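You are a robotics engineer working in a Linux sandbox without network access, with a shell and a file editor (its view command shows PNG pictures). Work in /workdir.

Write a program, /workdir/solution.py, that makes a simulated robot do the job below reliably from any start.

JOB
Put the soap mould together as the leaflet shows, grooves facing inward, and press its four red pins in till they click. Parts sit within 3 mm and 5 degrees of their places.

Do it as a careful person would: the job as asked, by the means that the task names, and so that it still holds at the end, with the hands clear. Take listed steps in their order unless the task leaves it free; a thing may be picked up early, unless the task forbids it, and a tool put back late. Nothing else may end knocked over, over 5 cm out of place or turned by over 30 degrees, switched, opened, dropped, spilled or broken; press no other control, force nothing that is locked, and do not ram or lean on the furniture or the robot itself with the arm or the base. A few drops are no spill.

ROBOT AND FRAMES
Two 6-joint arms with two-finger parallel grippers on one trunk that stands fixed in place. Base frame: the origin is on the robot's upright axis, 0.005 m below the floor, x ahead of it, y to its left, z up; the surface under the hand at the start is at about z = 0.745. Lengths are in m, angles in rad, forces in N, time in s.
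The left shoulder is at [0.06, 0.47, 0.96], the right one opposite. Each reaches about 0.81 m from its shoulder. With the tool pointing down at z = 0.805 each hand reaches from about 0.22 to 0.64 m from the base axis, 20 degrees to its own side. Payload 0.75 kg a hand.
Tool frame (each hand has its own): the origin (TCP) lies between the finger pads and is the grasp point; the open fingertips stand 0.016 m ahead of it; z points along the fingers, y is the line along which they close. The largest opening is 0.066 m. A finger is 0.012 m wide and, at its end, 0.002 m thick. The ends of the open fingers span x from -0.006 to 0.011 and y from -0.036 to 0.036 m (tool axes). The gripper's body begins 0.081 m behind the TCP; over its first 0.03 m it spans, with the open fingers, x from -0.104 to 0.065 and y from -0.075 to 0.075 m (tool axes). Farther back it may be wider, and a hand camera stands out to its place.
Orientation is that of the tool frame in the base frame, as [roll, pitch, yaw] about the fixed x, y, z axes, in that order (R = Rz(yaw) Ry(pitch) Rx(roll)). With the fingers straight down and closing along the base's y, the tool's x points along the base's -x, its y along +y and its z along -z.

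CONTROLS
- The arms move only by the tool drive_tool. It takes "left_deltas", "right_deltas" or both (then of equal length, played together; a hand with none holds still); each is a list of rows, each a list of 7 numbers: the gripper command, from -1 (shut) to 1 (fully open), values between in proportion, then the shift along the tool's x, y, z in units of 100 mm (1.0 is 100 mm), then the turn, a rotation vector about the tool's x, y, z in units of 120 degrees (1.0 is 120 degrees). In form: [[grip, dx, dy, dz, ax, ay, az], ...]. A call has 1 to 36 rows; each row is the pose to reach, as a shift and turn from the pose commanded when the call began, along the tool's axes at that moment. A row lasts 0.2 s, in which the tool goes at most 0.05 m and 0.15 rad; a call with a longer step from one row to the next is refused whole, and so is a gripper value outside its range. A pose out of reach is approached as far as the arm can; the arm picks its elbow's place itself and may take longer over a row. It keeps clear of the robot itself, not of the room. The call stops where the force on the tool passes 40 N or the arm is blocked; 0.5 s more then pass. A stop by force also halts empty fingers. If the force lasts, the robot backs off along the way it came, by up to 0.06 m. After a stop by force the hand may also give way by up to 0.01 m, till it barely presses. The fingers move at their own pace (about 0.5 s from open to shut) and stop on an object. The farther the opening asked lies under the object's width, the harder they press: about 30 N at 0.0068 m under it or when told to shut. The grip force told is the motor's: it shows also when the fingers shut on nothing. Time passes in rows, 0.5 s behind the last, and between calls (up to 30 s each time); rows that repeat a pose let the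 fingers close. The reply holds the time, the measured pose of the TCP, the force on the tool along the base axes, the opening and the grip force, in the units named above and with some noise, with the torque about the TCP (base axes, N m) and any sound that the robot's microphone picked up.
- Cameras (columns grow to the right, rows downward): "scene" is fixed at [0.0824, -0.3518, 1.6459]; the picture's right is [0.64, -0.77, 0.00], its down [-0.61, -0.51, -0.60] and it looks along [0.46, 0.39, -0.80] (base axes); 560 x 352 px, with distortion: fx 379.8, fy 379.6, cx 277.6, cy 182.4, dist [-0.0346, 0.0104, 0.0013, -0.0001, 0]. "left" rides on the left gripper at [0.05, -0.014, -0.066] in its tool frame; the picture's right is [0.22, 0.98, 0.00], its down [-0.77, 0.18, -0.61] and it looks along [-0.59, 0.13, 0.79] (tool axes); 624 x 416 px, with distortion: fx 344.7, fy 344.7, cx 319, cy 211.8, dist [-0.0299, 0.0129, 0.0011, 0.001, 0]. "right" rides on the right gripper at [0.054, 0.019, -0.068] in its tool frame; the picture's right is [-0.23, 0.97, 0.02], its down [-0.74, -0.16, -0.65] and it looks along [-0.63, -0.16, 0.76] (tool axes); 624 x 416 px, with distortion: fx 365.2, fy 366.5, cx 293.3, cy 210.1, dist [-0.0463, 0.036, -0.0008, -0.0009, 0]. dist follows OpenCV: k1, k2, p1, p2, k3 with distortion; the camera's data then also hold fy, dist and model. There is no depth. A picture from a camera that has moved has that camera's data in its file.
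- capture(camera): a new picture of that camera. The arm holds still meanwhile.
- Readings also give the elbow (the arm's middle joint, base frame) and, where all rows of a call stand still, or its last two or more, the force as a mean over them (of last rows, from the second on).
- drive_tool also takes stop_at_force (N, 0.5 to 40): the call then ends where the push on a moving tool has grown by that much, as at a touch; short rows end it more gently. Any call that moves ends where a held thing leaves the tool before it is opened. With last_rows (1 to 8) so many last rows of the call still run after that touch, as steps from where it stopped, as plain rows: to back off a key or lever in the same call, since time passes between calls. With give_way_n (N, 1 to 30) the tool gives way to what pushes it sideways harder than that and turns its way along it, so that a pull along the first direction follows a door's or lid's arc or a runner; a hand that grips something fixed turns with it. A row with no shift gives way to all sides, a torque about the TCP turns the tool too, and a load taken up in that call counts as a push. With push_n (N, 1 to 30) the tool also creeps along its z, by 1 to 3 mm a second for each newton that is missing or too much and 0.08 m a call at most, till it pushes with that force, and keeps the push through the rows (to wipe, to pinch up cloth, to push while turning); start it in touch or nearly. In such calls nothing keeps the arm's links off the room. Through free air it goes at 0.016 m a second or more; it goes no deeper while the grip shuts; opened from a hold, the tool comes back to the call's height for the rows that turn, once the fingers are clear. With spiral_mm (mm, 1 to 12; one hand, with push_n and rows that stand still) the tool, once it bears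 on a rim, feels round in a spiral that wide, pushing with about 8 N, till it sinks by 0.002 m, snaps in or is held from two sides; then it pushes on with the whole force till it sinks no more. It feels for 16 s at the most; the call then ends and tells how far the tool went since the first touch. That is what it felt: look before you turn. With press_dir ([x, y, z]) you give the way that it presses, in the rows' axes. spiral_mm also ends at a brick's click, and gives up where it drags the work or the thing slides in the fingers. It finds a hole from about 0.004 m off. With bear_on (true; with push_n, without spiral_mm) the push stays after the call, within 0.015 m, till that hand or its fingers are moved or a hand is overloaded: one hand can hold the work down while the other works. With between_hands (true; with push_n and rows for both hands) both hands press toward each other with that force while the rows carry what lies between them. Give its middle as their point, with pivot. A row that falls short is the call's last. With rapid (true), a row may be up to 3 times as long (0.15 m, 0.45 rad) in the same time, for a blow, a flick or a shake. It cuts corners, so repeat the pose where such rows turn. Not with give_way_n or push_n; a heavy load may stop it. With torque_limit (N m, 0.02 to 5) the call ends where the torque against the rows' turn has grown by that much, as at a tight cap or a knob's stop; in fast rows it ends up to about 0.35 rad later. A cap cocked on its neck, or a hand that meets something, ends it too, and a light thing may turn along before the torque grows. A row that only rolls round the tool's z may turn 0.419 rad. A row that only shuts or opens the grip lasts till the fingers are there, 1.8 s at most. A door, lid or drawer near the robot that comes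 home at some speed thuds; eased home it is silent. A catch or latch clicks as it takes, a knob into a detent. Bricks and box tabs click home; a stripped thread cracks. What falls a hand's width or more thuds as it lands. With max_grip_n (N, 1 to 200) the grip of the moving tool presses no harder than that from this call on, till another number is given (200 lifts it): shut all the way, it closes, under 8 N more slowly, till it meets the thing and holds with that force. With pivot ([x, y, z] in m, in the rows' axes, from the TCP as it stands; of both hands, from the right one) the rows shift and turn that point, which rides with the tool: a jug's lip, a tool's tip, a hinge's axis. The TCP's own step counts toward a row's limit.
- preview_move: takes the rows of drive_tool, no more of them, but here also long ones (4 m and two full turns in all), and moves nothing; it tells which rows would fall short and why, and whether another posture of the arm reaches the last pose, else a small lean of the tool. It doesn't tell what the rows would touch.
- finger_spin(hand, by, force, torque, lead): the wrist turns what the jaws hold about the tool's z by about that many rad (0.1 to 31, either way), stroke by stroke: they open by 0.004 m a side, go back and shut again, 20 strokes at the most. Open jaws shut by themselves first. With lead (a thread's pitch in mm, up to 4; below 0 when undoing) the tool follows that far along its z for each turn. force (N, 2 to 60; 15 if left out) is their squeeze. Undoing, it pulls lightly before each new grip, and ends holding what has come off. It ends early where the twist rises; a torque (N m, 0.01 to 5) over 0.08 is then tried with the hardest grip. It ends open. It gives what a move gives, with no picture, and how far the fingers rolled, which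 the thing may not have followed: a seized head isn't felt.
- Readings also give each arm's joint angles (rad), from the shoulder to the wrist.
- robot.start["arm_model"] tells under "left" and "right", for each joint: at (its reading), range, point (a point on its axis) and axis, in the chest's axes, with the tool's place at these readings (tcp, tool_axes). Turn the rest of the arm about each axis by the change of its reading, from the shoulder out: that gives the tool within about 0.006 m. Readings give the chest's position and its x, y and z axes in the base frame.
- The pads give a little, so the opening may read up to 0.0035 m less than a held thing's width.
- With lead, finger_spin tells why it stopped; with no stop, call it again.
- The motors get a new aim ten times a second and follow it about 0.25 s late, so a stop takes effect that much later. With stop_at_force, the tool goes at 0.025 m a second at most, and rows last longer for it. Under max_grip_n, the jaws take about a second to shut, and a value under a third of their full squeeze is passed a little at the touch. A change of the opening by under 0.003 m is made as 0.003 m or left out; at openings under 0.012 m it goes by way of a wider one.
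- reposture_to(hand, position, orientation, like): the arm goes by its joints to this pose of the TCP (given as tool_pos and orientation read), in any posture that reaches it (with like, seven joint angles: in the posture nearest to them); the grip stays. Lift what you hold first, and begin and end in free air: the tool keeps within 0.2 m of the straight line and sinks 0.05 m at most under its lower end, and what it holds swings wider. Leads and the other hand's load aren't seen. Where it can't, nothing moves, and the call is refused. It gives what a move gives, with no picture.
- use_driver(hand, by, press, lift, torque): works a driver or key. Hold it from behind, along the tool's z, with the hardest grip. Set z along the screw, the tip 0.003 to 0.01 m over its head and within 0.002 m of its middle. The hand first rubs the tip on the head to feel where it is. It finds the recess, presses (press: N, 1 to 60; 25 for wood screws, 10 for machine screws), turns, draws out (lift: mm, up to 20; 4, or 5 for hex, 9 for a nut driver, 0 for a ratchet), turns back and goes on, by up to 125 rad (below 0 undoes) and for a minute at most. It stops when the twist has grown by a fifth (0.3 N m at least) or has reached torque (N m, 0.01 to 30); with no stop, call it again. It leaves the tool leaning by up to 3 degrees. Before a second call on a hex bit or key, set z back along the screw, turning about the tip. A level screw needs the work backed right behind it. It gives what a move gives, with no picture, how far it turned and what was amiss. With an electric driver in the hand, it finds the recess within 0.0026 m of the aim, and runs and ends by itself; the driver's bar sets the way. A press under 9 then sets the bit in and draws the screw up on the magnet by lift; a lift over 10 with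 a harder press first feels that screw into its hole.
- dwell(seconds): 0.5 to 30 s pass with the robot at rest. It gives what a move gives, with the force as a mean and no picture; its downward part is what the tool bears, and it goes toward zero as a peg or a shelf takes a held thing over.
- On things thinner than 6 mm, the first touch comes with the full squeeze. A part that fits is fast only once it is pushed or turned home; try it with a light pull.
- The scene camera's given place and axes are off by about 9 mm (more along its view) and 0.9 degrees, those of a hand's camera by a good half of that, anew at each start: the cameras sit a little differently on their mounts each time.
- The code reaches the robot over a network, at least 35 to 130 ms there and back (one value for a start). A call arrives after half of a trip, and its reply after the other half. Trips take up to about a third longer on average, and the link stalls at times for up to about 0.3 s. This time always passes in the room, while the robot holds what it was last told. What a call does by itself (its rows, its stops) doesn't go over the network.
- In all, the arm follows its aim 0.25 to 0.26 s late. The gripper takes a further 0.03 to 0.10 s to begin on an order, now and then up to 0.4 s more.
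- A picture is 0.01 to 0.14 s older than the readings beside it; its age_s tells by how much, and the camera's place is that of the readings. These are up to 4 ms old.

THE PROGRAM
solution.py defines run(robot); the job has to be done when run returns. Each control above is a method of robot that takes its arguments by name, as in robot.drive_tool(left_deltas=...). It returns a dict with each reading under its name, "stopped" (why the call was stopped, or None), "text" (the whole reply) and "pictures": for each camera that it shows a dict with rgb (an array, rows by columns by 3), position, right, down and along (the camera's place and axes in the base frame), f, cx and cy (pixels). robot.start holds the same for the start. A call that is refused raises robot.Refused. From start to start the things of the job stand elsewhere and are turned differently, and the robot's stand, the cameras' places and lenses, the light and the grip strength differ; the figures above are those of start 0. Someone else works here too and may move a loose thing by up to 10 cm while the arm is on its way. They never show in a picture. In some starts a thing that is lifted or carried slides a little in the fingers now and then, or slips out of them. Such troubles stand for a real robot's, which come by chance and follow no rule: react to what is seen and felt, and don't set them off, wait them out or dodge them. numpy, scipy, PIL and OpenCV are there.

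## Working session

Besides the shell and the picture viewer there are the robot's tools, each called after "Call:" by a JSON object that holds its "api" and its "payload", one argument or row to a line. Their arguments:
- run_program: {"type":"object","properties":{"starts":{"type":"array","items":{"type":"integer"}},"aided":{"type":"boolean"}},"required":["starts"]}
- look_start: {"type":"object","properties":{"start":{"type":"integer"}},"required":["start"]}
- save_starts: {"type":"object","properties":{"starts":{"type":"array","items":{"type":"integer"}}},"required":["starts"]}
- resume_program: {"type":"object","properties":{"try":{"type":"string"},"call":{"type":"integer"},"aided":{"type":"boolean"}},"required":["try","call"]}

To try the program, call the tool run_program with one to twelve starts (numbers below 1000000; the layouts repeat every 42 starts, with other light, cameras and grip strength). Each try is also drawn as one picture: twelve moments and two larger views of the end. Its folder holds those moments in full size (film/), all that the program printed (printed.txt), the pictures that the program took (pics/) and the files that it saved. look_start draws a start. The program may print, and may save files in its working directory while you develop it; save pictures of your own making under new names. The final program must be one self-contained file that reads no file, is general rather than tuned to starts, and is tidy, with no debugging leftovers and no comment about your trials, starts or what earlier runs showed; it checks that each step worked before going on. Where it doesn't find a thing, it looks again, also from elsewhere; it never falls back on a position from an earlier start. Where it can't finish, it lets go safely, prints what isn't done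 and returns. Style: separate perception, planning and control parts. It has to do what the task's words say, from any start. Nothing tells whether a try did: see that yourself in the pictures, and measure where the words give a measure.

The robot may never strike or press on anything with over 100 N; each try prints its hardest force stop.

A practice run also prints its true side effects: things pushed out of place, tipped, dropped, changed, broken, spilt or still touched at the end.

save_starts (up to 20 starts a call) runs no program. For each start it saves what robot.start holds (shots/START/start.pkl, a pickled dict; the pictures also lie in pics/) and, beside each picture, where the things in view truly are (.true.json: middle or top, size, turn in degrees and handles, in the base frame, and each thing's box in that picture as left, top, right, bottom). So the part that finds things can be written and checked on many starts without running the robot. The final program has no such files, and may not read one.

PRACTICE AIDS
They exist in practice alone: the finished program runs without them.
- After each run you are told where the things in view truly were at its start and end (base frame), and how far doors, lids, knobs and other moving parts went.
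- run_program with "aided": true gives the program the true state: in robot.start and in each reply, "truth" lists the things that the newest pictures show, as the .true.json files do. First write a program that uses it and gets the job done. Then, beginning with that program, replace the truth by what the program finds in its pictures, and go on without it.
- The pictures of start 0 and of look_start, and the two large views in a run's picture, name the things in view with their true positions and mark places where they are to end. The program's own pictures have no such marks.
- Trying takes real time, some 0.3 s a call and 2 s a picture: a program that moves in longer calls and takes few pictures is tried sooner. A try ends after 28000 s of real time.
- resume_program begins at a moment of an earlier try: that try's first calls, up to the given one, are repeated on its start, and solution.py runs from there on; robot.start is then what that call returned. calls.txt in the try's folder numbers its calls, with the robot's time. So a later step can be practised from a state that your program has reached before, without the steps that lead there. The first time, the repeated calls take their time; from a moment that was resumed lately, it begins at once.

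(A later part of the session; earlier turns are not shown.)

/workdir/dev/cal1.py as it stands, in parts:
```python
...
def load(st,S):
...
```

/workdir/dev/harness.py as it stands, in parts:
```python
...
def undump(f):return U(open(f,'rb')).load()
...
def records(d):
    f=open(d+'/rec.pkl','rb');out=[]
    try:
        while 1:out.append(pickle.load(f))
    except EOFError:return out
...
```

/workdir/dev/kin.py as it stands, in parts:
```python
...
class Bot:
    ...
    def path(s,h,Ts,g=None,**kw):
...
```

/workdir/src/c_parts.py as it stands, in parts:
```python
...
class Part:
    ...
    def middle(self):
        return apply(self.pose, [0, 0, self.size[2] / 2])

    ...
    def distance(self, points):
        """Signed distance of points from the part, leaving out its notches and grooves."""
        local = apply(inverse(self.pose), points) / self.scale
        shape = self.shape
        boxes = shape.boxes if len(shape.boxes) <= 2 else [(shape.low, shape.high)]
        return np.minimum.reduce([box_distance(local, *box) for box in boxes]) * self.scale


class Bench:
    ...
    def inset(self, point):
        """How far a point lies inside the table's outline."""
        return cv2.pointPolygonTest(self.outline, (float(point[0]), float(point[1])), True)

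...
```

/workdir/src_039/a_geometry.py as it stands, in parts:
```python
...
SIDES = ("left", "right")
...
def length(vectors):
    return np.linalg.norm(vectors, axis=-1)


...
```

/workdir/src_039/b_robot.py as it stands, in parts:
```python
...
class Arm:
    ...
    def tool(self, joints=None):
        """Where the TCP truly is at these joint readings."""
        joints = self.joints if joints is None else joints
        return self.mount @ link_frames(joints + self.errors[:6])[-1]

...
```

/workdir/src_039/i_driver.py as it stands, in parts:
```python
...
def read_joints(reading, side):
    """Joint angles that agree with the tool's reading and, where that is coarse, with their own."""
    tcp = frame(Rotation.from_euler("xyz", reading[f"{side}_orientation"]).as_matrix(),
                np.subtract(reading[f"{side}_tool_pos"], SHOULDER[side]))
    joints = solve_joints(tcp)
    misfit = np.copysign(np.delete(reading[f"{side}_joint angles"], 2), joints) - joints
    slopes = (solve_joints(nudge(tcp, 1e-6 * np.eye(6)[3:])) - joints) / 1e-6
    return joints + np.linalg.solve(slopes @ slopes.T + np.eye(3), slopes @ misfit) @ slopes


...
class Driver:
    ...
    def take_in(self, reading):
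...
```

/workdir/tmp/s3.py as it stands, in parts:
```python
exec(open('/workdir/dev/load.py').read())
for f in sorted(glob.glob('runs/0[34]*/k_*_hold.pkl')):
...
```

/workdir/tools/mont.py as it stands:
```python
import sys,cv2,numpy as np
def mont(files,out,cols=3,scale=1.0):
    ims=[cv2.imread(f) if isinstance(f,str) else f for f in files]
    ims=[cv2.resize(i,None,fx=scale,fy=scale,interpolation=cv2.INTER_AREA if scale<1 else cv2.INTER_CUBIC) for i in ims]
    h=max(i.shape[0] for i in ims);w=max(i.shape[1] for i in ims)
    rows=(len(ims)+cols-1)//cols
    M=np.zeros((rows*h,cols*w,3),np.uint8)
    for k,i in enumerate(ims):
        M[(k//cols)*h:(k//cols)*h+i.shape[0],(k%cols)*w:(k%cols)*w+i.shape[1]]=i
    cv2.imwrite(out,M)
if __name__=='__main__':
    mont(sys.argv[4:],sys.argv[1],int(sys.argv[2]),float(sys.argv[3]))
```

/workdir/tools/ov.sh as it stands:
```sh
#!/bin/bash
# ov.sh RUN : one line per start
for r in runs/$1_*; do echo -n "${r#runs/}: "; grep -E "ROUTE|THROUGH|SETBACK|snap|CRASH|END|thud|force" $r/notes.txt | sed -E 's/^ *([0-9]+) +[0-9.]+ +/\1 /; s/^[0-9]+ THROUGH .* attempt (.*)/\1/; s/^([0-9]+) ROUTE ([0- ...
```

Call:
{"api": "run_program", "payload": {
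  "starts": [228,229,231,232,233,235,237,239,254,257,260,263],
  "aided": true
}}

```text
start 228: the program ran to its end; ended at 1498 s after 1116 calls; force stops 0; side effects: none; picture: runs/043_start228/film.png
truly, at the start (base frame, m): long mould wall middle [0.476, 0.254, 0.76], turned 7.0 degrees; short mould wall middle [0.386, 0.383, 0.76], turned -167.0 degrees; long mould wall middle [0.506, 0.44, 0.76], turned -29.0 degrees; short mould wall middle [0.496, 0.298, 0.76], turned -178.0 degrees; long divider middle [0.602, -0.193, 0.766], turned 141.0 degrees; long divider middle [0.584, -0.216, 0.766], turned 141.0 degrees; short divider middle [0.565, -0.239, 0.766], turned 141.0 degrees; short divider middle [0.547, -0.262, 0.766], turned 141.0 degrees; short divider middle [0.529, -0.285, 0.766], turned 141.0 degrees; short divider middle [0.51, -0.308, 0.766], turned 141.0 degrees; locking pin middle [0.355, -0.096, 0.746], turned -54.0 degrees; locking pin middle [0.407, -0.202, 0.746], turned -142.0 degrees; locking pin middle [0.348, -0.143, 0.746], turned -102.0 degrees; locking pin middle [0.316, -0.008, 0.746], turned 142.0 degrees; pin block middle [0.354, 0.039, 0.756], turned -83.0 degrees; mould base middle [0.524, 0.062, 0.75], turned -81.0 degrees
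truly, at the end (base frame, m): long mould wall middle [0.441, 0.048, 0.778], turned -81.0 degrees; short mould wall middle [0.507, 0.177, 0.778], turned -171.0 degrees; long mould wall middle [0.608, 0.074, 0.778], turned 99.0 degrees; short mould wall middle [0.542, -0.054, 0.778], turned 9.0 degrees; long divider middle [0.499, 0.057, 0.78], turned -81.0 degrees; long divider middle [0.551, 0.065, 0.78], turned -81.0 degrees; short divider middle [0.521, 0.083, 0.78], turned 9.0 degrees; short divider middle [0.514, 0.127, 0.78], turned 9.0 degrees; short divider middle [0.535, -0.004, 0.78], turned -171.0 degrees; short divider middle [0.529, 0.039, 0.78], turned 9.0 degrees; locking pin middle [0.589, 0.19, 0.782], turned 86.0 degrees; locking pin middle [0.625, -0.04, 0.782], turned -115.0 degrees; locking pin middle [0.459, -0.066, 0.782], turned -69.0 degrees; locking pin middle [0.423, 0.164, 0.782], turned -125.0 degrees; divider holder middle [0.554, -0.253, 0.748], turned -129.0 degrees
The mould is put together and its pins are pressed home.

start 229: the program ran to its end; ended at 1392 s after 1032 calls; force stops 0; side effects: none; picture: runs/043_start229/film.png
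truly, at the start (base frame, m): long mould wall middle [0.454, 0.204, 0.757], turned -4.0 degrees; short mould wall middle [0.469, 0.245, 0.757], turned 175.0 degrees; long mould wall middle [0.509, 0.3, 0.757], turned -179.0 degrees; short mould wall middle [0.537, 0.391, 0.757], turned -163.0 degrees; long divider middle [0.494, -0.235, 0.763], turned -168.0 degrees; long divider middle [0.5, -0.263, 0.763], turned -168.0 degrees; short divider middle [0.505, -0.291, 0.763], turned -168.0 degrees; short divider middle [0.511, -0.318, 0.763], turned -168.0 degrees; short divider middle [0.517, -0.346, 0.763], turned -168.0 degrees; short divider middle [0.523, -0.374, 0.763], turned 12.0 degrees; locking pin middle [0.259, 0.193, 0.743], turned 169.0 degrees; locking pin middle [0.339, 0.36, 0.743], turned 51.0 degrees; locking pin middle [0.325, 0.163, 0.743], turned 103.0 degrees; locking pin middle [0.332, -0.317, 0.743], turned 167.0 degrees; pin block middle [0.288, -0.034, 0.752], turned -90.0 degrees; mould base middle [0.479, -0.01, 0.747], turned -84.0 degrees
truly, at the end (base frame, m): long mould wall middle [0.398, -0.019, 0.774], turned -84.0 degrees; short mould wall middle [0.468, 0.102, 0.774], turned -174.0 degrees; long mould wall middle [0.561, -0.003, 0.774], turned 96.0 degrees; short mould wall middle [0.49, -0.123, 0.774], turned 6.0 degrees; long divider middle [0.505, -0.008, 0.776], turned -84.0 degrees; long divider middle [0.455, -0.013, 0.776], turned -84.0 degrees; short divider middle [0.486, -0.074, 0.776], turned 6.0 degrees; short divider middle [0.478, 0.011, 0.776], turned 6.0 degrees; short divider middle [0.474, 0.052, 0.776], turned -174.0 degrees; short divider middle [0.481, -0.032, 0.776], turned -174.0 degrees; locking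 pin middle [0.549, 0.11, 0.778], turned 120.0 degrees; locking pin middle [0.387, 0.094, 0.778], turned 61.0 degrees; locking pin middle [0.409, -0.131, 0.778], turned 152.0 degrees; locking pin middle [0.571, -0.114, 0.778], turned 159.0 degrees; divider holder middle [0.508, -0.306, 0.745], turned -79.0 degrees
Setback: the short wall slipped out of the left hand.
The mould is put together and its pins are pressed home.

start 231: the program ran to its end; ended at 1427 s after 1098 calls; force stops 0; side effects: none; picture: runs/043_start231/film.png
truly, at the start (base frame, m): long mould wall middle [0.536, 0.286, 0.766], turned -9.0 degrees; short mould wall middle [0.575, 0.21, 0.766], turned 161.0 degrees; long mould wall middle [0.486, 0.108, 0.766], turned 175.0 degrees; short mould wall middle [0.492, 0.164, 0.766], turned 168.0 degrees; long divider middle [0.474, -0.275, 0.772], turned -178.0 degrees; long divider middle [0.475, -0.303, 0.772], turned -178.0 degrees; short divider middle [0.476, -0.331, 0.772], turned -178.0 degrees; short divider middle [0.477, -0.359, 0.772], turned -178.0 degrees; short divider middle [0.477, -0.387, 0.772], turned -178.0 degrees; short divider middle [0.478, -0.415, 0.772], turned -178.0 degrees; locking pin middle [0.313, -0.169, 0.753], turned -73.0 degrees; locking pin middle [0.365, -0.397, 0.753], turned -143.0 degrees; locking pin middle [0.391, 0.06, 0.753], turned -6.0 degrees; locking pin middle [0.317, -0.262, 0.753], turned 173.0 degrees; pin block middle [0.336, -0.051, 0.762], turned -95.0 degrees; divider holder middle [0.476, -0.345, 0.755], turned -88.0 degrees
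truly, at the end (base frame, m): long mould wall middle [0.426, -0.06, 0.783], turned -96.0 degrees; short mould wall middle [0.516, 0.042, 0.783], turned 174.0 degrees; long mould wall middle [0.585, -0.076, 0.783], turned 84.0 degrees; short mould wall middle [0.495, -0.179, 0.783], turned -6.0 degrees; long divider middle [0.482, -0.066, 0.785], turned 84.0 degrees; long divider middle [0.531, -0.071, 0.785], turned 84.0 degrees; short divider middle [0.508, -0.047, 0.785], turned -6.0 degrees; short divider middle [0.5, -0.131, 0.785], turned 174.0 degrees; short divider middle [0.504, -0.089, 0.785], turned -6.0 degrees; short divider middle [0.512, -0.005, 0.785], turned -6.0 degrees; locking pin middle [0.436, 0.05, 0.788], turned 177.0 degrees; locking pin middle [0.574, -0.187, 0.787], turned 150.0 degrees; locking pin middle [0.596, 0.034, 0.788], turned -39.0 degrees; locking pin middle [0.415, -0.171, 0.787], turned 142.0 degrees; divider holder middle [0.476, -0.345, 0.755], turned -88.0 degrees
The mould is put together and its pins are pressed home.

start 232: the program ran to its end; ended at 1425 s after 1053 calls; force stops 1, the hardest at 40 N; side effects: none; picture: runs/043_start232/film.png
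truly, at the start (base frame, m): long mould wall middle [0.393, 0.093, 0.755], turned -12.0 degrees; short mould wall middle [0.555, 0.145, 0.755], turned 4.0 degrees; long mould wall middle [0.464, 0.252, 0.755], turned -28.0 degrees; short mould wall middle [0.625, 0.309, 0.755], turned 135.0 degrees; long divider middle [0.413, -0.304, 0.761], turned 161.0 degrees; long divider middle [0.404, -0.33, 0.761], turned 161.0 degrees; short divider middle [0.395, -0.357, 0.761], turned 161.0 degrees; short divider middle [0.386, -0.383, 0.761], turned 161.0 degrees; short divider middle [0.377, -0.409, 0.761], turned 161.0 degrees; short divider middle [0.368, -0.436, 0.761], turned 161.0 degrees; locking pin middle [0.245, -0.208, 0.742], turned -165.0 degrees; locking pin middle [0.295, 0.067, 0.742], turned -82.0 degrees; locking pin middle [0.356, 0.167, 0.742], turned 88.0 degrees; locking pin middle [0.218, -0.092, 0.742], turned -95.0 degrees; pin block middle [0.268, -0.047, 0.751], turned -102.0 degrees; mould base middle [0.422, -0.088, 0.745], turned -103.0 degrees
truly, at the end (base frame, m): long mould wall middle [0.345, -0.069, 0.772], turned -103.0 degrees; short mould wall middle [0.397, -0.195, 0.772], turned -14.0 degrees; long mould wall middle [0.5, -0.107, 0.772], turned 77.0 degrees; short mould wall middle [0.449, 0.02, 0.772], turned 166.0 degrees; long divider middle [0.447, -0.094, 0.774], turned 77.0 degrees; long divider middle [0.399, -0.082, 0.774], turned 77.0 degrees; short divider middle [0.428, -0.067, 0.774], turned 166.0 degrees; short divider middle [0.418, -0.108, 0.774], turned -14.0 degrees; short divider middle [0.438, -0.027, 0.774], turned -14.0 degrees; short divider middle [0.409, -0.149, 0.774], turned -14.0 degrees;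 locking pin middle [0.37, 0.038, 0.776], turned 64.0 degrees; locking pin middle [0.474, -0.214, 0.776], turned -115.0 degrees; locking pin middle [0.319, -0.176, 0.776], turned 127.0 degrees; locking pin middle [0.526, 0.001, 0.776], turned 133.0 degrees; divider holder middle [0.39, -0.373, 0.744], turned -109.0 degrees; pin block middle [0.288, -0.075, 0.751], turned -102.0 degrees
The mould is put together and its pins are pressed home.

start 233: the program ran to its end; ended at 1244 s after 937 calls; force stops 0; side effects: none; picture: runs/043_start233/film.png
truly, at the start (base frame, m): long mould wall middle [0.514, 0.106, 0.761], turned -11.0 degrees; short mould wall middle [0.441, 0.205, 0.761], turned 172.0 degrees; long mould wall middle [0.553, 0.251, 0.761], turned 165.0 degrees; short mould wall middle [0.64, 0.344, 0.761], turned 0.0 degrees; long divider middle [0.436, -0.336, 0.768], turned 147.0 degrees; long divider middle [0.42, -0.361, 0.768], turned 147.0 degrees; short divider middle [0.404, -0.385, 0.768], turned 147.0 degrees; short divider middle [0.388, -0.409, 0.768], turned 147.0 degrees; short divider middle [0.372, -0.434, 0.768], turned 147.0 degrees; short divider middle [0.356, -0.458, 0.768], turned 147.0 degrees; locking pin middle [0.318, 0.017, 0.747], turned 158.0 degrees; locking pin middle [0.345, 0.146, 0.747], turned 168.0 degrees; locking pin middle [0.221, -0.218, 0.747], turned -119.0 degrees; mould base middle [0.484, -0.107, 0.751], turned -110.0 degrees; divider holder middle [0.396, -0.397, 0.75], turned -123.0 degrees; pin block middle [0.287, -0.06, 0.757], turned -96.0 degrees
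truly, at the end (base frame, m): long mould wall middle [0.406, -0.077, 0.779], turned -110.0 degrees; short mould wall middle [0.525, 0.002, 0.779], turned 160.0 degrees; long mould wall middle [0.563, -0.136, 0.779], turned 70.0 degrees; short mould wall middle [0.444, -0.215, 0.779], turned -20.0 degrees; long divider middle [0.461, -0.097, 0.781], turned 70.0 degrees; long divider middle [0.509, -0.116, 0.781], turned 70.0 degrees; short divider middle [0.477, -0.127, 0.781], turned -21.0 degrees; short divider middle [0.463, -0.168, 0.781], turned 160.0 degrees; short divider middle [0.493, -0.086, 0.781], turned -21.0 degrees; short divider middle [0.508, -0.045, 0.781], turned -21.0 degrees; locking pin middle [0.603, -0.027, 0.784], turned -137.0 degrees; locking pin middle [0.522, -0.245, 0.784], turned -76.0 degrees; locking pin middle [0.446, 0.031, 0.783], turned 73.0 degrees; locking pin middle [0.365, -0.186, 0.783], turned 171.0 degrees; divider holder middle [0.395, -0.399, 0.75], turned -124.0 degrees; pin block middle [0.286, -0.095, 0.757], turned -86.0 degrees
The mould is put together and its pins are pressed home.

start 235: the program ran to its end; ended at 1963 s after 1135 calls; force stops 0; side effects: sm pin2 on the floor; picture: runs/043_start235/film.png
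truly, at the start (base frame, m): long mould wall middle [0.561, 0.087, 0.756], turned -8.0 degrees; short mould wall middle [0.598, 0.201, 0.756], turned -6.0 degrees; long mould wall middle [0.5, 0.149, 0.756], turned -2.0 degrees; short mould wall middle [0.655, 0.329, 0.756], turned -42.0 degrees; long divider middle [0.554, -0.313, 0.762], turned 157.0 degrees; long divider middle [0.543, -0.339, 0.762], turned -23.0 degrees; short divider middle [0.532, -0.365, 0.762], turned 157.0 degrees; short divider middle [0.521, -0.391, 0.762], turned 157.0 degrees; short divider middle [0.51, -0.417, 0.762], turned 157.0 degrees; short divider middle [0.498, -0.443, 0.762], turned 157.0 degrees; locking pin middle [0.373, -0.277, 0.743], turned -86.0 degrees; locking pin middle [0.371, 0.076, 0.743], turned -177.0 degrees; locking pin middle [0.342, -0.004, 0.743], turned 154.0 degrees; locking pin middle [0.335, -0.388, 0.743], turned 90.0 degrees; pin block middle [0.346, -0.125, 0.752], turned -107.0 degrees; divider holder middle [0.526, -0.378, 0.745], turned -113.0 degrees
truly, at the end (base frame, m): long mould wall middle [0.431, -0.095, 0.773], turned -101.0 degrees; short mould wall middle [0.491, -0.22, 0.773], turned -11.0 degrees; long mould wall middle [0.592, -0.124, 0.773], turned 79.0 degrees; short mould wall middle [0.532, 0.001, 0.773], turned 169.0 degrees; long divider middle [0.554, -0.313, 0.762], turned 157.0 degrees; long divider middle [0.543, -0.339, 0.762], turned -23.0 degrees; short divider middle [0.532, -0.365, 0.762], turned 157.0 degrees; short divider middle [0.521, -0.391, 0.762], turned 157.0 degrees; short divider middle [0.51, -0.417, 0.762], turned 157.0 degrees; short divider middle [0.498, -0.443, 0.762], turned 157.0 degrees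; locking pin middle [0.612, -0.013, 0.778], turned -173.0 degrees; locking pin middle [0.411, -0.205, 0.778], turned -169.0 degrees; locking pin middle [0.452, 0.016, 0.778], turned 0.0 degrees; divider holder middle [0.526, -0.378, 0.745], turned -113.0 degrees; pin block middle [0.346, -0.125, 0.752], turned -107.0 degrees
Setback: the short wall slipped out of the left hand.
Setback: the pin slipped out of the right hand.
Setback: the pin slipped out of the left hand.
Setback: there is no way to put in a pin.
Setback: there is no way to put in a pin.
Setback: there is no way to put in a pin.
Setback: there is no way to put in a pin.
Setback: there is no way to put in a pin.
Setback: there is no way to put in a pin.
Setback: there is no way to put in a pin.
Setback: there is no way to put in a pin.
Not done: 1 of the pins are not in place.
Not done: 2 of the long dividers are not in place.
Not done: 4 of the short dividers are not in place.

start 237: the program ran to its end; ended at 1493 s after 1190 calls; force stops 0; side effects: none; picture: runs/043_start237/film.png
truly, at the start (base frame, m): long mould wall middle [0.437, 0.107, 0.759], turned 170.0 degrees; short mould wall middle [0.5, 0.206, 0.759], turned -8.0 degrees; long mould wall middle [0.609, 0.27, 0.759], turned 174.0 degrees; short mould wall middle [0.419, 0.168, 0.759], turned -24.0 degrees; long divider middle [0.47, -0.332, 0.765], turned -173.0 degrees; long divider middle [0.473, -0.36, 0.765], turned -173.0 degrees; short divider middle [0.476, -0.388, 0.765], turned -173.0 degrees; short divider middle [0.48, -0.416, 0.765], turned -173.0 degrees; short divider middle [0.483, -0.444, 0.765], turned -173.0 degrees; short divider middle [0.486, -0.471, 0.765], turned -173.0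 degrees; locking pin middle [0.281, -0.328, 0.745], turned -135.0 degrees; locking pin middle [0.601, 0.097, 0.745], turned 166.0 degrees; locking pin middle [0.285, -0.236, 0.745], turned 147.0 degrees; locking pin middle [0.262, -0.15, 0.746], turned -64.0 degrees; pin block middle [0.295, -0.067, 0.755], turned -96.0 degrees; divider holder middle [0.478, -0.402, 0.748], turned -83.0 degrees
truly, at the end (base frame, m): long mould wall middle [0.54, -0.092, 0.776], turned 84.0 degrees; short mould wall middle [0.448, -0.195, 0.776], turned -6.0 degrees; long mould wall middle [0.379, -0.076, 0.776], turned -96.0 degrees; short mould wall middle [0.471, 0.027, 0.776], turned 174.0 degrees; long divider middle [0.485, -0.087, 0.778], turned -96.0 degrees; long divider middle [0.435, -0.082, 0.778], turned 84.0 degrees; short divider middle [0.463, -0.063, 0.778], turned -6.0 degrees; short divider middle [0.457, -0.105, 0.778], turned 174.0 degrees; short divider middle [0.467, -0.021, 0.778], turned -6.0 degrees; short divider middle [0.454, -0.147, 0.778], turned -6.0 degrees; locking pin middle [0.367, -0.187, 0.78], turned -67.0 degrees; locking pin middle [0.551, 0.018, 0.78], turned 178.0 degrees; locking pin middle [0.528, -0.204, 0.78], turned -121.0 degrees; locking pin middle [0.39, 0.035, 0.78], turned -168.0 degrees; divider holder middle [0.478, -0.401, 0.748], turned -83.0 degrees
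Setback: the long wall does not sit in its place.
Setback: the pin is not where it was.
The mould is put together and its pins are pressed home.

start 239: the program ran to its end; ended at 1873 s after 1333 calls; force stops 0; side effects: none; picture: runs/043_start239/film.png
truly, at the start (base frame, m): long mould wall middle [0.534, 0.119, 0.766], turned -12.0 degrees; short mould wall middle [0.492, 0.273, 0.766], turned 173.0 degrees; long mould wall middle [0.473, 0.198, 0.766], turned -1.0 degrees; short mould wall middle [0.522, 0.412, 0.766], turned 123.0 degrees; long divider middle [0.408, -0.252, 0.773], turned -174.0 degrees; long divider middle [0.411, -0.281, 0.773], turned -174.0 degrees; short divider middle [0.414, -0.31, 0.773], turned -174.0 degrees; short divider middle [0.417, -0.339, 0.773], turned -174.0 degrees; short divider middle [0.42, -0.368, 0.773], turned -174.0 degrees; short divider middle [0.424, -0.397, 0.773], turned -174.0 degrees; locking pin middle [0.243, -0.296, 0.752], turned -73.0 degrees; locking pin middle [0.255, 0.039, 0.752], turned -173.0 degrees; locking pin middle [0.245, -0.14, 0.752], turned -104.0 degrees; locking pin middle [0.24, -0.086, 0.752], turned -136.0 degrees; divider holder middle [0.416, -0.324, 0.755], turned -84.0 degrees; mould base middle [0.447, -0.053, 0.756], turned -99.0 degrees
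truly, at the end (base frame, m): long mould wall middle [0.364, -0.04, 0.784], turned -99.0 degrees; short mould wall middle [0.465, 0.061, 0.784], turned 171.0 degrees; long mould wall middle [0.53, -0.067, 0.784], turned 81.0 degrees; short mould wall middle [0.428, -0.168, 0.784], turned -9.0 degrees; long divider middle [0.472, -0.058, 0.786], turned 81.0 degrees; long divider middle [0.421, -0.05, 0.786], turned -99.0 degrees; short divider middle [0.45, -0.032, 0.786], turned -9.0 degrees; short divider middle [0.457, 0.012, 0.786], turned -9.0 degrees; short divider middle [0.436, -0.119, 0.786], turned -9.0 degrees; short divider middle [0.443, -0.075, 0.786], turned 171.0 degrees; locking pin middle [0.511, -0.181, 0.788], turned 109.0 degrees; locking pin middle [0.548, 0.048, 0.788], turned 91.0 degrees; locking pin middle [0.345, -0.154, 0.788], turned 48.0 degrees; locking pin middle [0.383, 0.075, 0.788], turned 178.0 degrees; divider holder middle [0.416, -0.323, 0.755], turned -84.0 degrees
Setback: the long wall does not sit in its place.
Setback: the right arm cannot reach that far.
Setback: the short divider cannot be made out in the right hand.
Setback: there is no way to put in a short divider.
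Setback: there is no way to put in a short divider.
Setback: there is no way to put in a short divider.
Setback: there is no way to put in a short divider.
Setback: the right hand missed the short divider.
The mould is put together and its pins are pressed home.

start 254: the program ran to its end; ended at 1633 s after 1194 calls; force stops 0; side effects: none; picture: runs/043_start254/film.png
truly, at the start (base frame, m): long mould wall middle [0.409, 0.272, 0.768], turned 8.0 degrees; short mould wall middle [0.324, 0.483, 0.768], turned -148.0 degrees; long mould wall middle [0.416, 0.333, 0.768], turned -1.0 degrees; short mould wall middle [0.246, 0.247, 0.768], turned -80.0 degrees; long divider middle [0.591, -0.102, 0.775], turned 1.0 degrees; long divider middle [0.591, -0.131, 0.775], turned -179.0 degrees; short divider middle [0.592, -0.161, 0.775], turned -179.0 degrees; short divider middle [0.593, -0.19, 0.775], turned -179.0 degrees; short divider middle [0.593, -0.219, 0.775], turned -180.0 degrees; short divider middle [0.594, -0.249, 0.775], turned -179.0 degrees; locking pin middle [0.376, -0.151, 0.754], turned -87.0 degrees; locking pin middle [0.245, 0.094, 0.754], turned -140.0 degrees; locking pin middle [0.412, -0.169, 0.754], turned 76.0 degrees; locking pin middle [0.383, 0.238, 0.754], turned 74.0 degrees; pin block middle [0.299, 0.044, 0.764], turned -76.0 degrees; mould base middle [0.459, 0.083, 0.758], turned -76.0 degrees
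truly, at the end (base frame, m): long mould wall middle [0.542, 0.103, 0.786], turned 104.0 degrees; short mould wall middle [0.432, 0.196, 0.786], turned -166.0 degrees; long mould wall middle [0.378, 0.063, 0.786], turned -76.0 degrees; short mould wall middle [0.488, -0.03, 0.786], turned 14.0 degrees; long divider middle [0.486, 0.089, 0.789], turned 104.0 degrees; long divider middle [0.435, 0.077, 0.789], turned -76.0 degrees; short divider middle [0.444, 0.147, 0.789], turned 14.0 degrees; short divider middle [0.456, 0.105, 0.789], turned 14.0 degrees; short divider middle [0.476, 0.019, 0.789], turned -166.0 degrees; short divider middle [0.465, 0.062, 0.789], turned -166.0 degrees; locking pin middle [0.405, -0.05, 0.791], turned -82.0 degrees; locking pin middle [0.513, 0.217, 0.791], turned 86.0 degrees; locking pin middle [0.569, -0.01, 0.791], turned 71.0 degrees; locking pin middle [0.35, 0.176, 0.791], turned 91.0 degrees
Setback: the long wall slipped out of the left hand.
Setback: the pin slipped out of the right hand.
Setback: the pin slipped out of the left hand.
The mould is put together and its pins are pressed home.

start 257: the program ran to its end; ended at 1788 s after 1290 calls; force stops 0; side effects: none; picture: runs/043_start257/film.png
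truly, at the start (base frame, m): long mould wall middle [0.555, 0.402, 0.763], turned 161.0 degrees; short mould wall middle [0.631, 0.137, 0.763], turned 156.0 degrees; long mould wall middle [0.581, 0.212, 0.763], turned -3.0 degrees; short mould wall middle [0.64, 0.28, 0.763], turned 152.0 degrees; long divider middle [0.523, -0.255, 0.77], turned -45.0 degrees; long divider middle [0.502, -0.276, 0.77], turned 135.0 degrees; short divider middle [0.482, -0.297, 0.77], turned 135.0 degrees; short divider middle [0.461, -0.317, 0.77], turned 135.0 degrees; short divider middle [0.44, -0.338, 0.77], turned 135.0 degrees; short divider middle [0.419, -0.359, 0.77], turned -44.0 degrees; locking pin middle [0.301, -0.061, 0.749], turned 127.0 degrees; locking pin middle [0.399, 0.199, 0.749], turned -110.0 degrees; locking pin middle [0.303, -0.163, 0.75], turned 118.0 degrees; locking pin middle [0.309, -0.275, 0.75], turned -138.0 degrees; pin block middle [0.336, -0.039, 0.759], turned -100.0 degrees; mould base middle [0.505, -0.021, 0.753], turned -104.0 degrees
truly, at the end (base frame, m): long mould wall middle [0.588, -0.042, 0.781], turned 76.0 degrees; short mould wall middle [0.477, -0.135, 0.781], turned -14.0 degrees; long mould wall middle [0.424, -0.001, 0.781], turned -104.0 degrees; short mould wall middle [0.534, 0.092, 0.781], turned 166.0 degrees; long divider middle [0.481, -0.015, 0.784], turned -104.0 degrees; long divider middle [0.531, -0.028, 0.784], turned -104.0 degrees; short divider middle [0.512, -0.001, 0.784], turned -14.0 degrees; short divider middle [0.5, -0.043, 0.784], turned -14.0 degrees; short divider middle [0.49, -0.086, 0.784], turned -14.0 degrees; short divider middle [0.522, 0.043, 0.784], turned -14.0 degrees; locking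 pin middle [0.559, -0.155, 0.786], turned -71.0 degrees; locking pin middle [0.616, 0.071, 0.786], turned 94.0 degrees; locking pin middle [0.452, 0.113, 0.786], turned -177.0 degrees; locking pin middle [0.395, -0.114, 0.786], turned -71.0 degrees; divider holder middle [0.475, -0.309, 0.752], turned -133.0 degrees
Setback: the long wall slipped out of the left hand.
Setback: the short wall slipped out of the left hand.
Setback: the left hand met something.
Setback: the short divider slipped out of the right hand.
The mould is put together and its pins are pressed home.

start 260: the program ran to its end; ended at 1472 s after 1114 calls; force stops 0; side effects: none; picture: runs/043_start260/film.png
truly, at the start (base frame, m): long mould wall middle [0.451, 0.496, 0.757], turned 178.0 degrees; short mould wall middle [0.45, 0.304, 0.757], turned 14.0 degrees; long mould wall middle [0.4, 0.351, 0.757], turned 13.0 degrees; short mould wall middle [0.514, 0.438, 0.757], turned 12.0 degrees; long divider middle [0.565, -0.198, 0.763], turned 147.0 degrees; long divider middle [0.55, -0.221, 0.763], turned 147.0 degrees; short divider middle [0.535, -0.245, 0.763], turned 147.0 degrees; short divider middle [0.52, -0.268, 0.763], turned 147.0 degrees; short divider middle [0.504, -0.291, 0.763], turned 147.0 degrees; short divider middle [0.489, -0.315, 0.763], turned 147.0 degrees; locking pin middle [0.427, -0.09, 0.744], turned -118.0 degrees; locking pin middle [0.351, -0.245, 0.744], turned 68.0 degrees; locking pin middle [0.364, -0.185, 0.744], turned -67.0 degrees; locking pin middle [0.284, 0.213, 0.744], turned 170.0 degrees; mould base middle [0.461, 0.075, 0.748], turned -89.0 degrees; pin block middle [0.29, 0.064, 0.753], turned -87.0 degrees
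truly, at the end (base frame, m): long mould wall middle [0.381, 0.073, 0.774], turned -89.0 degrees; short mould wall middle [0.464, -0.036, 0.774], turned 1.0 degrees; long mould wall middle [0.542, 0.076, 0.774], turned 91.0 degrees; short mould wall middle [0.46, 0.185, 0.774], turned -179.0 degrees; long divider middle [0.438, 0.074, 0.777], turned -89.0 degrees; long divider middle [0.487, 0.075, 0.777], turned -89.0 degrees; short divider middle [0.463, 0.012, 0.777], turned -179.0 degrees; short divider middle [0.461, 0.137, 0.777], turned 1.0 degrees; short divider middle [0.463, 0.095, 0.777], turned 1.0 degrees; short divider middle [0.463, 0.053, 0.777], turned 1.0 degrees; locking pin middle [0.38, 0.185, 0.779], turned 81.0 degrees; locking pin middle [0.543, -0.035, 0.778], turned -94.0 degrees; locking pin middle [0.383, -0.037, 0.778], turned -87.0 degrees; locking pin middle [0.54, 0.187, 0.778], turned 104.0 degrees; divider holder middle [0.526, -0.257, 0.746], turned -122.0 degrees; pin block middle [0.29, 0.064, 0.753], turned -87.0 degrees
Setback: the long divider does not sit in its place.
The mould is put together and its pins are pressed home.

start 263: the program ran to its end; ended at 1468 s after 1140 calls; force stops 0; side effects: none; picture: runs/043_start263/film.png
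truly, at the start (base frame, m): long mould wall middle [0.479, 0.363, 0.761], turned 1.0 degrees; short mould wall middle [0.43, 0.2, 0.761], turned -171.0 degrees; long mould wall middle [0.566, 0.457, 0.761], turned -176.0 degrees; short mould wall middle [0.486, 0.275, 0.761], turned 5.0 degrees; long divider middle [0.509, -0.2, 0.767], turned -167.0 degrees; long divider middle [0.515, -0.228, 0.767], turned -167.0 degrees; short divider middle [0.522, -0.256, 0.767], turned -167.0 degrees; short divider middle [0.528, -0.284, 0.767], turned -167.0 degrees; short divider middle [0.534, -0.311, 0.767], turned 13.0 degrees; short divider middle [0.54, -0.339, 0.767], turned -167.0 degrees; locking pin middle [0.367, 0.109, 0.747], turned -133.0 degrees; locking pin middle [0.334, -0.133, 0.747], turned 154.0 degrees; locking pin middle [0.312, -0.222, 0.747], turned 153.0 degrees; locking pin middle [0.37, -0.278, 0.747], turned 105.0 degrees; divider holder middle [0.525, -0.27, 0.75], turned -77.0 degrees; pin block middle [0.321, 0.012, 0.756], turned -89.0 degrees
truly, at the end (base frame, m): long mould wall middle [0.603, 0.03, 0.778], turned 96.0 degrees; short mould wall middle [0.532, -0.091, 0.778], turned 6.0 degrees; long mould wall middle [0.439, 0.013, 0.778], turned -84.0 degrees; short mould wall middle [0.51, 0.134, 0.778], turned -174.0 degrees; long divider middle [0.547, 0.024, 0.781], turned -84.0 degrees; long divider middle [0.497, 0.019, 0.781], turned -84.0 degrees; short divider middle [0.515, 0.085, 0.781], turned 6.0 degrees; short divider middle [0.528, -0.043, 0.781], turned -174.0 degrees; short divider middle [0.524, 0.0, 0.781], turned 6.0 degrees; short divider middle [0.519, 0.042, 0.781], turned -174.0 degrees; locking pin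 middle [0.591, 0.142, 0.783], turned 170.0 degrees; locking pin middle [0.428, 0.126, 0.783], turned -155.0 degrees; locking pin middle [0.613, -0.083, 0.783], turned -101.0 degrees; locking pin middle [0.45, -0.099, 0.783], turned -143.0 degrees; divider holder middle [0.525, -0.27, 0.75], turned -78.0 degrees
The mould is put together and its pins are pressed home.
```

```bash
cd /workdir; export OPENBLAS_NUM_THREADS=1; tools/ov.sh 043 | grep -E "235|239|254|257|237|260"; df -h . | tail -1; du -s --block-size=1M runs/042_start210/* | sort -n | tail -3; du -sh runs/042_start210; ls runs/042_start210 | wc -l
cat > tmp/s4.py <<'E'
exec(open('/workdir/dev/load.py').read())
import re
for f in sorted(glob.glob('runs/0[234]*/notes.txt')):
    d=os.path.dirname(f)
    ev=[(int(l.split()[0]),re.search(r'the (.*) slipped out of the (\w+)',l).groups()) for l in open(f) if 'slipped out' in l and 'pin' in l]
    if not ev or not os.path.exists(d+'/rec.pkl'):continue
    R={c:(n,kw,r) for c,n,kw,r in records(d)}
    for c,(kind,side) in ev:
        pins=lambda c:[t['centre'] for t in R[c][2].get('truth') or [] if t['name']=='locking pin']
        before=pins(c-1);after=[p for p in pins(c+2) if all(length(np.subtract(p,q))>.004 for q in before)] if c+2 in R else []
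        r=R[c][2]
        print(d[5:],c,side,'from',R[c-1][2].get(side+'_tool_pos'),'stop',r[side+'_tool_pos'],'rows',len(R[c][1][side+'_deltas']),str(r['stopped'])[:17],'->',after, 'thud' in r['text'])
E
python tmp/s4.py
```

```text
043_start229: |80 lw4L #0: 0 |122 lw0L #1: 0 |169 sw0L [177 short wall slipped out of the left hand] |207 sw0L #1: 0 |270 sw5L > #0: 0 |355 pn0L #0: 0 * |408 pn1R #1: 0 * |462 pn1R #3: 0 * |529 pn4L _ |548 pn0L #2: 0 * |613 ld4R #0: 1 |685 ld1R #1: 0 |738 sd1R #3: 0 0 |801 sd1R #2: 0 0 |874 sd4R #1: 0 0 |937 sd7R > #0: 1 0 1032 END 237 2530 
043_start235: |79 lw6L > #0: 0 |139 lw3L #1: 0 |186 sw6L _ |205 sw1L [217 short wall slipped out of the left hand] |247 sw6L > #0: 1 |343 sw6L _ |363 sw1L #1: 0 |432 pn2R #0: 0 * |496 pn3R [508 pin slipped out of the right hand] |538 pn6L > (550 thud) [550 pin slipped out of the left hand] |604 pn7R > #2: 0 * |681 pn5L > #3: 0 * [755 no way to put in a pin] [809 no way to put in a pin] [863 no way to put in a pin] [917 no way to put in a pin] [971 no way to put in a pin] [1025 no way to put in a pin] [1079 no way to put in a pin] [1133 no way to put in a pin] 1135 END 445 2678 
043_start237: |79 lw5L > #0: 0 |133 lw5L _ |153 lw0L #1: 1 [208 long wall does not sit in its place] |238 sw0L #1: 2 |340 sw6L > #0: 0 |423 pn0R #1: 0 * |484 pn1R #3: 0 * |551 pn2R #2: 0 * |620 pn7L _ |641 pn0L [643 pin is not where it was] |673 pn1L #0: 0 * |736 ld0R #0: 0 |791 ld0R #1: 2 |885 sd0R #2: 2 0 |989 sd0R #3: 0 0 |1048 sd1R #0: 0 0 |1114 sd1R #1: 0 0 1190 END 237 2456 
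043_start239: |80 lw5L > #0: 0 [136 long wall does not sit in its place] |166 lw0L #1: 0 |206 sw0L #1: 0 |268 sw5L > #0: 0 |363 pn0L #0: 0 * |426 pn2R #2: 0 * |492 pn5R _ |512 pn0R #3: 0 * |572 pn6R _ |592 pn0R #1: 0 * |650 ld0R #0: 0 |708 ld0R #1: 0 |752 sd0R #2: 0 0 |825 sd0R #3: 1 0 |899 sd0R #1: 1 0 |962 sd2R #0: [1143 right reach] #2: [1156 sd unseen right hand] [1161 no way to put in a sd] [1165 no way to put in a sd] [1169 no way to put in a sd] [1173 no way to put in a sd] |1191 sd5R [1202 right hand missed the sd] |1233 sd4R #0: 2 0 1333 END 307 2923 
043_start254: |79 lw0L #0: [92 long wall slipped out of the left hand] |122 lw0L #0: 0 |163 lw0L #1: 0 |202 sw0L #1: 0 |262 sw5L > #0: 0 |338 pn1R [348 pin slipped out of the right hand] |388 pn0R #3: 1 * |469 pn3L #0: 0 * |525 pn3R #1: 0 * |588 pn3L #2: [599 pin slipped out of the left hand] |629 pn2L #2: 0 * |693 ld5R > #0: 1 |761 ld3R #1: 0 |816 sd1R #3: 0 0 4 |956 sd5R #2: 0 0 |1013 sd5R > #0: 0 0 |1084 sd5R > #1: 1 0 1194 END 284 2759 
043_start257: |80 lw7L [88 long wall slipped out of the left hand] |118 lw8L > #0: 0 |181 lw0L #1: 0 |230 sw0L #1: [243 short wall slipped out of the left hand] |273 sw0L #1: 0 |362 sw5L > #0: 2 |523 pn3R #2: 0 * |583 pn3L [590 left hand met something] |621 pn4L #0: 0 * |684 pn3R #3: 0 * |751 pn4R #1: 0 * |815 ld1R #0: 0 |867 ld0R #1: 0 |927 sd0R #3: 0 0 |992 sd2R [1002 sd slipped out of the right hand] |1032 sd2R #2: 0 0 |1096 sd5R > #0: 1 0 |1198 sd6R > #1: 1 0 1290 END 306 2779 
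043_start260: |79 lw1L #0: 0 0 |148 lw0L #1: 0 |188 sw0L #1: 0 |240 sw3L #0: 0 |299 pn0R #3: 0 * |360 pn1L #0: 0 * |420 pn1R #1: 0 * |480 pn6R > #2: 0 * |553 ld3R #0: 0 |614 ld1R #1: 2 [717 ld does not sit in its place] |747 sd2R #3: 1 0 |853 sd5R > #2: 0 0 |935 sd5R > #0: 1 0 |1028 sd5R > #1: 0 0 1114 END 219 2404 
/dev/vda        252G   56G   26G  69% /
16	runs/042_start210/k_0235_stock.pkl
24	runs/042_start210/k_0053_calibrated.pkl
25	runs/042_start210/k_0104_stock.pkl
983M	runs/042_start210
240
036_start25 548 right from [0.3471, -0.3882, 0.7517] stop [0.3468, -0.3865, 0.8068] rows 7 stopped in row 6  -> [] False
039_start150 582 left from [0.3301, 0.1885, 0.8279] stop [0.3759, 0.1811, 0.8623] rows 23 stopped in row 5  -> [[0.202, 0.188, 0.008]] True
042_start216 548 left from [0.2376, 0.1087, 0.755] stop [0.2377, 0.1101, 0.8015] rows 7 stopped in row 6  -> [[0.248, 0.093, 0.74]] False
043_start235 508 right from [0.3853, 0.0502, 0.7576] stop [0.3818, 0.0484, 0.8267] rows 7 stopped in row 7  -> [[0.399, 0.072, 0.743]] False
043_start235 550 left from [0.3344, 0.0036, 0.8215] stop [0.3769, -0.0578, 0.9043] rows 8 stopped in row 8  -> [[0.611, -0.014, 0.778], [0.186, -0.073, 0.055]] True
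043_start254 348 right from [0.3545, -0.1451, 0.7681] stop [0.354, -0.1464, 0.8359] rows 7 stopped in row 7  -> [[0.386, -0.15, 0.755], [0.421, -0.19, 0.755]] False
043_start254 599 left from [0.3577, 0.2488, 0.8356] stop [0.3715, 0.2335, 0.8682] rows 26 stopped in row 5  -> [[0.355, 0.231, 0.755]] False
```

```bash
cd /workdir; export OPENBLAS_NUM_THREADS=1; rm -f runs/03[68]_*/k_*_watch.pkl runs/03[68]_*/k_*_calibrated.pkl runs/03[68]_*/k_*_part.pkl runs/038_*/ck_*; df -h . | tail -1
cat > tmp/s5.py <<'E'
exec(open('/workdir/dev/load.py').read())
for d,c,side in (('036_start25',548,'right'),('039_start150',582,'left'),('042_start216',548,'left'),('043_start235',508,'right'),('043_start235',550,'left'),('043_start254',348,'right'),('043_start254',599,'left')):
    j=undump(f'runs/{d}/ck_{c:04d}_setback.pkl');B=j.bench;arm=B.arms[SIDES.index(side)]
    R={k:(n,kw,r) for k,n,kw,r in records('runs/'+d)}
    print(d,c,'table',round(B.table,3))
    for k in (c-2,c-1,c):
        if R[k][0]=='capture':continue
        j.driver.take_in(R[k][2]);p=arm.load
        print('  ',k,R[k][2]['time'],len(R[k][1][side+'_deltas']),'pin',p.middle.round(3),'axis',p.pose[:3,2].round(2),'toolz',arm.tool()[:3,2].round(2),'inset',round(B.inset(p.middle),3),'over',[(q.kind,round(q.distance(np.r_[p.middle[:2],B.table+.01][None])[0],3)) for q in B.resting if q.kind in('block','base')])
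E
python tmp/s5.py
```

```text
/dev/vda        252G   43G   39G  53% /
036_start25 548 table 0.735
   546 768.9 1 pin [ 0.33 -0.39  0.74] axis [-0.88 -0.44  0.2 ] toolz [-0.11 -0.04 -0.99] inset 0.094 over [('base', np.float64(0.165)), ('block', np.float64(0.176))]
   547 770.4 4 pin [ 0.33 -0.39  0.74] axis [-0.88 -0.43  0.19] toolz [-0.11 -0.04 -0.99] inset 0.097 over [('base', np.float64(0.167)), ('block', np.float64(0.18))]
   548 772.7 7 pin [ 0.33 -0.39  0.79] axis [-0.88 -0.44  0.19] toolz [-0.11 -0.04 -0.99] inset 0.097 over [('base', np.float64(0.166)), ('block', np.float64(0.178))]
039_start150 582 table 0.739
   580 955.0 4 pin [0.37 0.19 0.75] axis [-0.97  0.2   0.11] toolz [ 0.6  -0.04 -0.8 ] inset 0.045 over [('base', np.float64(0.06)), ('block', np.float64(0.048))]
   581 957.2 7 pin [0.37 0.2  0.81] axis [-0.97  0.2   0.11] toolz [ 0.6  -0.04 -0.8 ] inset 0.044 over [('base', np.float64(0.061)), ('block', np.float64(0.05))]
   582 960.7 23 pin [0.41 0.2  0.84] axis [-0.97 -0.15  0.18] toolz [ 0.56 -0.02 -0.83] inset 0.086 over [('base', np.float64(0.019)), ('block', np.float64(0.061))]
042_start216 548 table 0.732
   546 782.8 1 pin [0.26 0.1  0.74] axis [-0.75  0.65  0.11] toolz [-0.21  0.18 -0.96] inset 0.042 over [('base', np.float64(0.071)), ('block', np.float64(0.071))]
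   547 784.4 4 pin [0.26 0.1  0.74] axis [-0.75  0.65  0.11] toolz [-0.21  0.18 -0.96] inset 0.042 over [('base', np.float64(0.071)), ('block', np.float64(0.071))]
   548 786.5 7 pin [0.26 0.1  0.79] axis [-0.75  0.65  0.12] toolz [-0.21  0.19 -0.96] inset 0.042 over [('base', np.float64(0.071)), ('block', np.float64(0.072))]
043_start235 508 table 0.735
   506 750.3 1 pin [0.36 0.07 0.74] axis [ 0.53 -0.84  0.12] toolz [-0.04  0.45 -0.89] inset 0.048 over [('base', np.float64(0.064)), ('block', np.float64(0.115))]
   507 751.8 4 pin [0.36 0.07 0.74] axis [ 0.53 -0.84  0.11] toolz [-0.04  0.45 -0.89] inset 0.048 over [('base', np.float64(0.064)), ('block', np.float64(0.115))]
   508 754.3 7 pin [0.36 0.07 0.81] axis [ 0.54 -0.84  0.11] toolz [-0.05  0.45 -0.89] inset 0.045 over [('base', np.float64(0.067)), ('block', np.float64(0.113))]
043_start235 550 table 0.735
   548 827.9 4 pin [ 0.34 -0.    0.74] axis [ 0.03 -0.99  0.11] toolz [ 0.01 -0.29 -0.96] inset 0.034 over [('base', np.float64(0.076)), ('block', np.float64(0.037))]
   549 829.9 7 pin [ 0.33 -0.    0.81] axis [ 0.02 -0.99  0.11] toolz [ 0.01 -0.29 -0.96] inset 0.033 over [('base', np.float64(0.077)), ('block', np.float64(0.04))]
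   550 834.9 8 pin [ 0.38 -0.07  0.91] axis [ 0.37 -0.78  0.5 ] toolz [-0.28 -0.75 -0.6 ] inset 0.09 over [('base', np.float64(0.02)), ('block', np.float64(0.006))]
043_start254 348 table 0.746
   346 516.1 1 pin [ 0.38 -0.15  0.75] axis [-0.88  0.46  0.12] toolz [ 0.51 -0.27 -0.81] inset 0.083 over [('base', np.float64(0.064)), ('block', np.float64(0.119))]
   347 518.0 4 pin [ 0.38 -0.15  0.75] axis [-0.88  0.46  0.11] toolz [ 0.51 -0.27 -0.81] inset 0.083 over [('base', np.float64(0.066)), ('block', np.float64(0.12))]
   348 520.5 7 pin [ 0.39 -0.15  0.82] axis [-0.88  0.46  0.11] toolz [ 0.51 -0.28 -0.81] inset 0.083 over [('base', np.float64(0.067)), ('block', np.float64(0.121))]
043_start254 599 table 0.746
   597 872.9 4 pin [0.39 0.24 0.75] axis [-0.97 -0.21  0.12] toolz [ 0.5   0.01 -0.86] inset 0.183 over [('base', np.float64(0.022)), ('block', np.float64(0.124))]
   598 874.9 7 pin [0.39 0.24 0.82] axis [-0.97 -0.21  0.11] toolz [ 0.51  0.02 -0.86] inset 0.183 over [('base', np.float64(0.024)), ('block', np.float64(0.126))]
   599 877.6 26 pin [0.41 0.22 0.86] axis [-0.99  0.14  0.04] toolz [ 0.58  0.09 -0.81] inset 0.192 over [('base', np.float64(-0.003)), ('block', np.float64(0.115))]
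```

```bash
cd /workdir; sed -n '/^def plan_coax/,/^def meeting_costs/p' src/h_*; cat src/b_* | sed -n '/^class Arm/,$p'
```

```text
def plan_coax(bench, wall):
    """The arm, its pose and opening, the part and the step of the push that is likeliest to help."""
    pushes = list(helpful_pushes(bench, wall))
    merits = [push[0] + 0.4 * wall.pushes * bench.dice.random() for push in pushes]
    for k in np.argsort(merits)[::-1]:
        _, part, spots, way, distance = pushes[k]
        step = apply(turn("z", yaw_of(part.pose)), way) * (distance + min(0.8 + 0.3 * wall.pushes, 2)) * MM
        note(" COAX", np.array(merits), part.kind, np.array(way), distance)  #DBG
        if plan := plan_push(bench, part, apply(part.pose, np.multiply(spots, MM * part.scale)), step):
            return *plan, part, step
    raise Setback("the short wall is stuck")


def meeting_poses(bench, part):
    """Poses between the arms at which a part may change hands."""
    angles = grid(np.arange(0, 360, 30), (-90, -45, 0, 45, 90), np.arange(0, 360, 45)) * DEG
    angles = angles[(np.abs(angles[:, 1]) < 1) | (angles[:, 2] == 0)]
    attitudes = turn("z", angles[:, 0]) @ turn("y", angles[:, 1]) @ turn("x", angles[:, 2])
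    places = shift(*grid([0.38], (-0.07, 0.07), [bench.table + 0.17]).T)
    return (places[:, None] @ attitudes @ shift(z=-part.size[2] / 2)).reshape(-1, 4, 4)


def meeting_costs(bench, arm, grasps, poses):
class Arm:
    """What is known of one arm: its calibration and its present posture."""

    def __init__(self, side, eye, picture):
        self.side, self.nominal_eye = side, eye
        self.picture = picture  # any one from its camera, for the lens's data
        self.tint = 0.0  # how much redder than usual the mat looks in that camera
        self.joints = np.zeros(6)
        self.opening = FULL_OPENING
        self.load, self.hold = None, np.eye(4)  # the part in the hand, and its pose from the TCP
        self.failures = 0  # setbacks with the present grasp
        self.lookout = np.zeros(3)  # from where its camera last watched the other hand
        self.set_errors(np.zeros(len(ERROR_SPREAD)))

    @property
    def rest(self):
        """The posture out of the way, turned a little inward."""
        return REST - [0.15 * np.sign(SHOULDER[self.side][1]), 0, 0, 0, 0, 0]

    def set_errors(self, errors):
        self.errors = errors
        self.mount = nudge(shift(*SHOULDER[self.side]), np.r_[errors[6:11], 0])
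        self.eye = nudge(self.nominal_eye, errors[11:])

    def tool(self, joints=None):
        """Where the TCP truly is at these joint readings."""
        joints = self.joints if joints is None else joints
        return self.mount @ link_frames(joints + self.errors[:6])[-1]

    def reported(self, joints):
        """Where the robot itself takes the TCP to be."""
        return shift(*SHOULDER[self.side]) @ link_frames(joints)[-1]

    def camera(self, joints=None):
        return self.tool(joints) @ self.eye

    def solve(self, tool):
        return solve_joints(inverse(self.mount) @ tool) - self.errors[:6]

    def jacobian(self, point):
        """The twist (6 x 6, about a point) that each joint gives in the present posture."""
        links = self.mount @ np.array(link_frames(self.joints + self.errors[:6])[:6])
        axes = links[range(6), :3, [2, 1, 1, 2, 1, 2]]
        return np.c_[np.cross(axes, point - links[:, :3, 3]), axes].T

    def hand_balls(self, opening):
        """Balls (x, y, z, radius) round the hand, in the tool's frame; the fingers' come first."""
        fingers = FINGER_BALLS + [0, opening / 2, 0, 0]
        camera = np.r_[apply(self.eye, [0, 0, -0.012]), 0.016]
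        return np.vstack([fingers, fingers * [1, -1, 1, 1], camera, HAND_BALLS])

    def clears(self, part, grasps):
        """For which grasps, given in the part's frame, the hand's body stays off the part."""
        body = self.hand_balls(0)[2 * len(FINGER_BALLS):]
        return (part.distance(apply(part.pose @ grasps, body[:, :3])) - body[:, 3]).min(1) > 0.004

    def balls(self, joints=None, opening=None, loaded=False):
        """Centres and radii of coarse balls round the whole arm, in one posture or in many."""
        joints = self.joints if joints is None else joints
        hand = self.hand_balls(self.opening if opening is None else opening)
        if loaded and self.load:
            load = self.load.balls()
            hand = np.r_[hand, np.c_[apply(self.hold, load[:, :3]), load[:, 3]]]
        links = link_frames(joints + self.errors[:6])
        forearm = np.outer(np.linspace(0, 0.85 * FOREARM, 7), [0, 0, 1])
        centres = np.concatenate([apply(self.mount @ links[-1], hand[:, :3]),
                                  apply(self.mount @ links[2], forearm)], -2)
        return centres, np.r_[hand[:, 3], [0.045] * len(forearm)]
```

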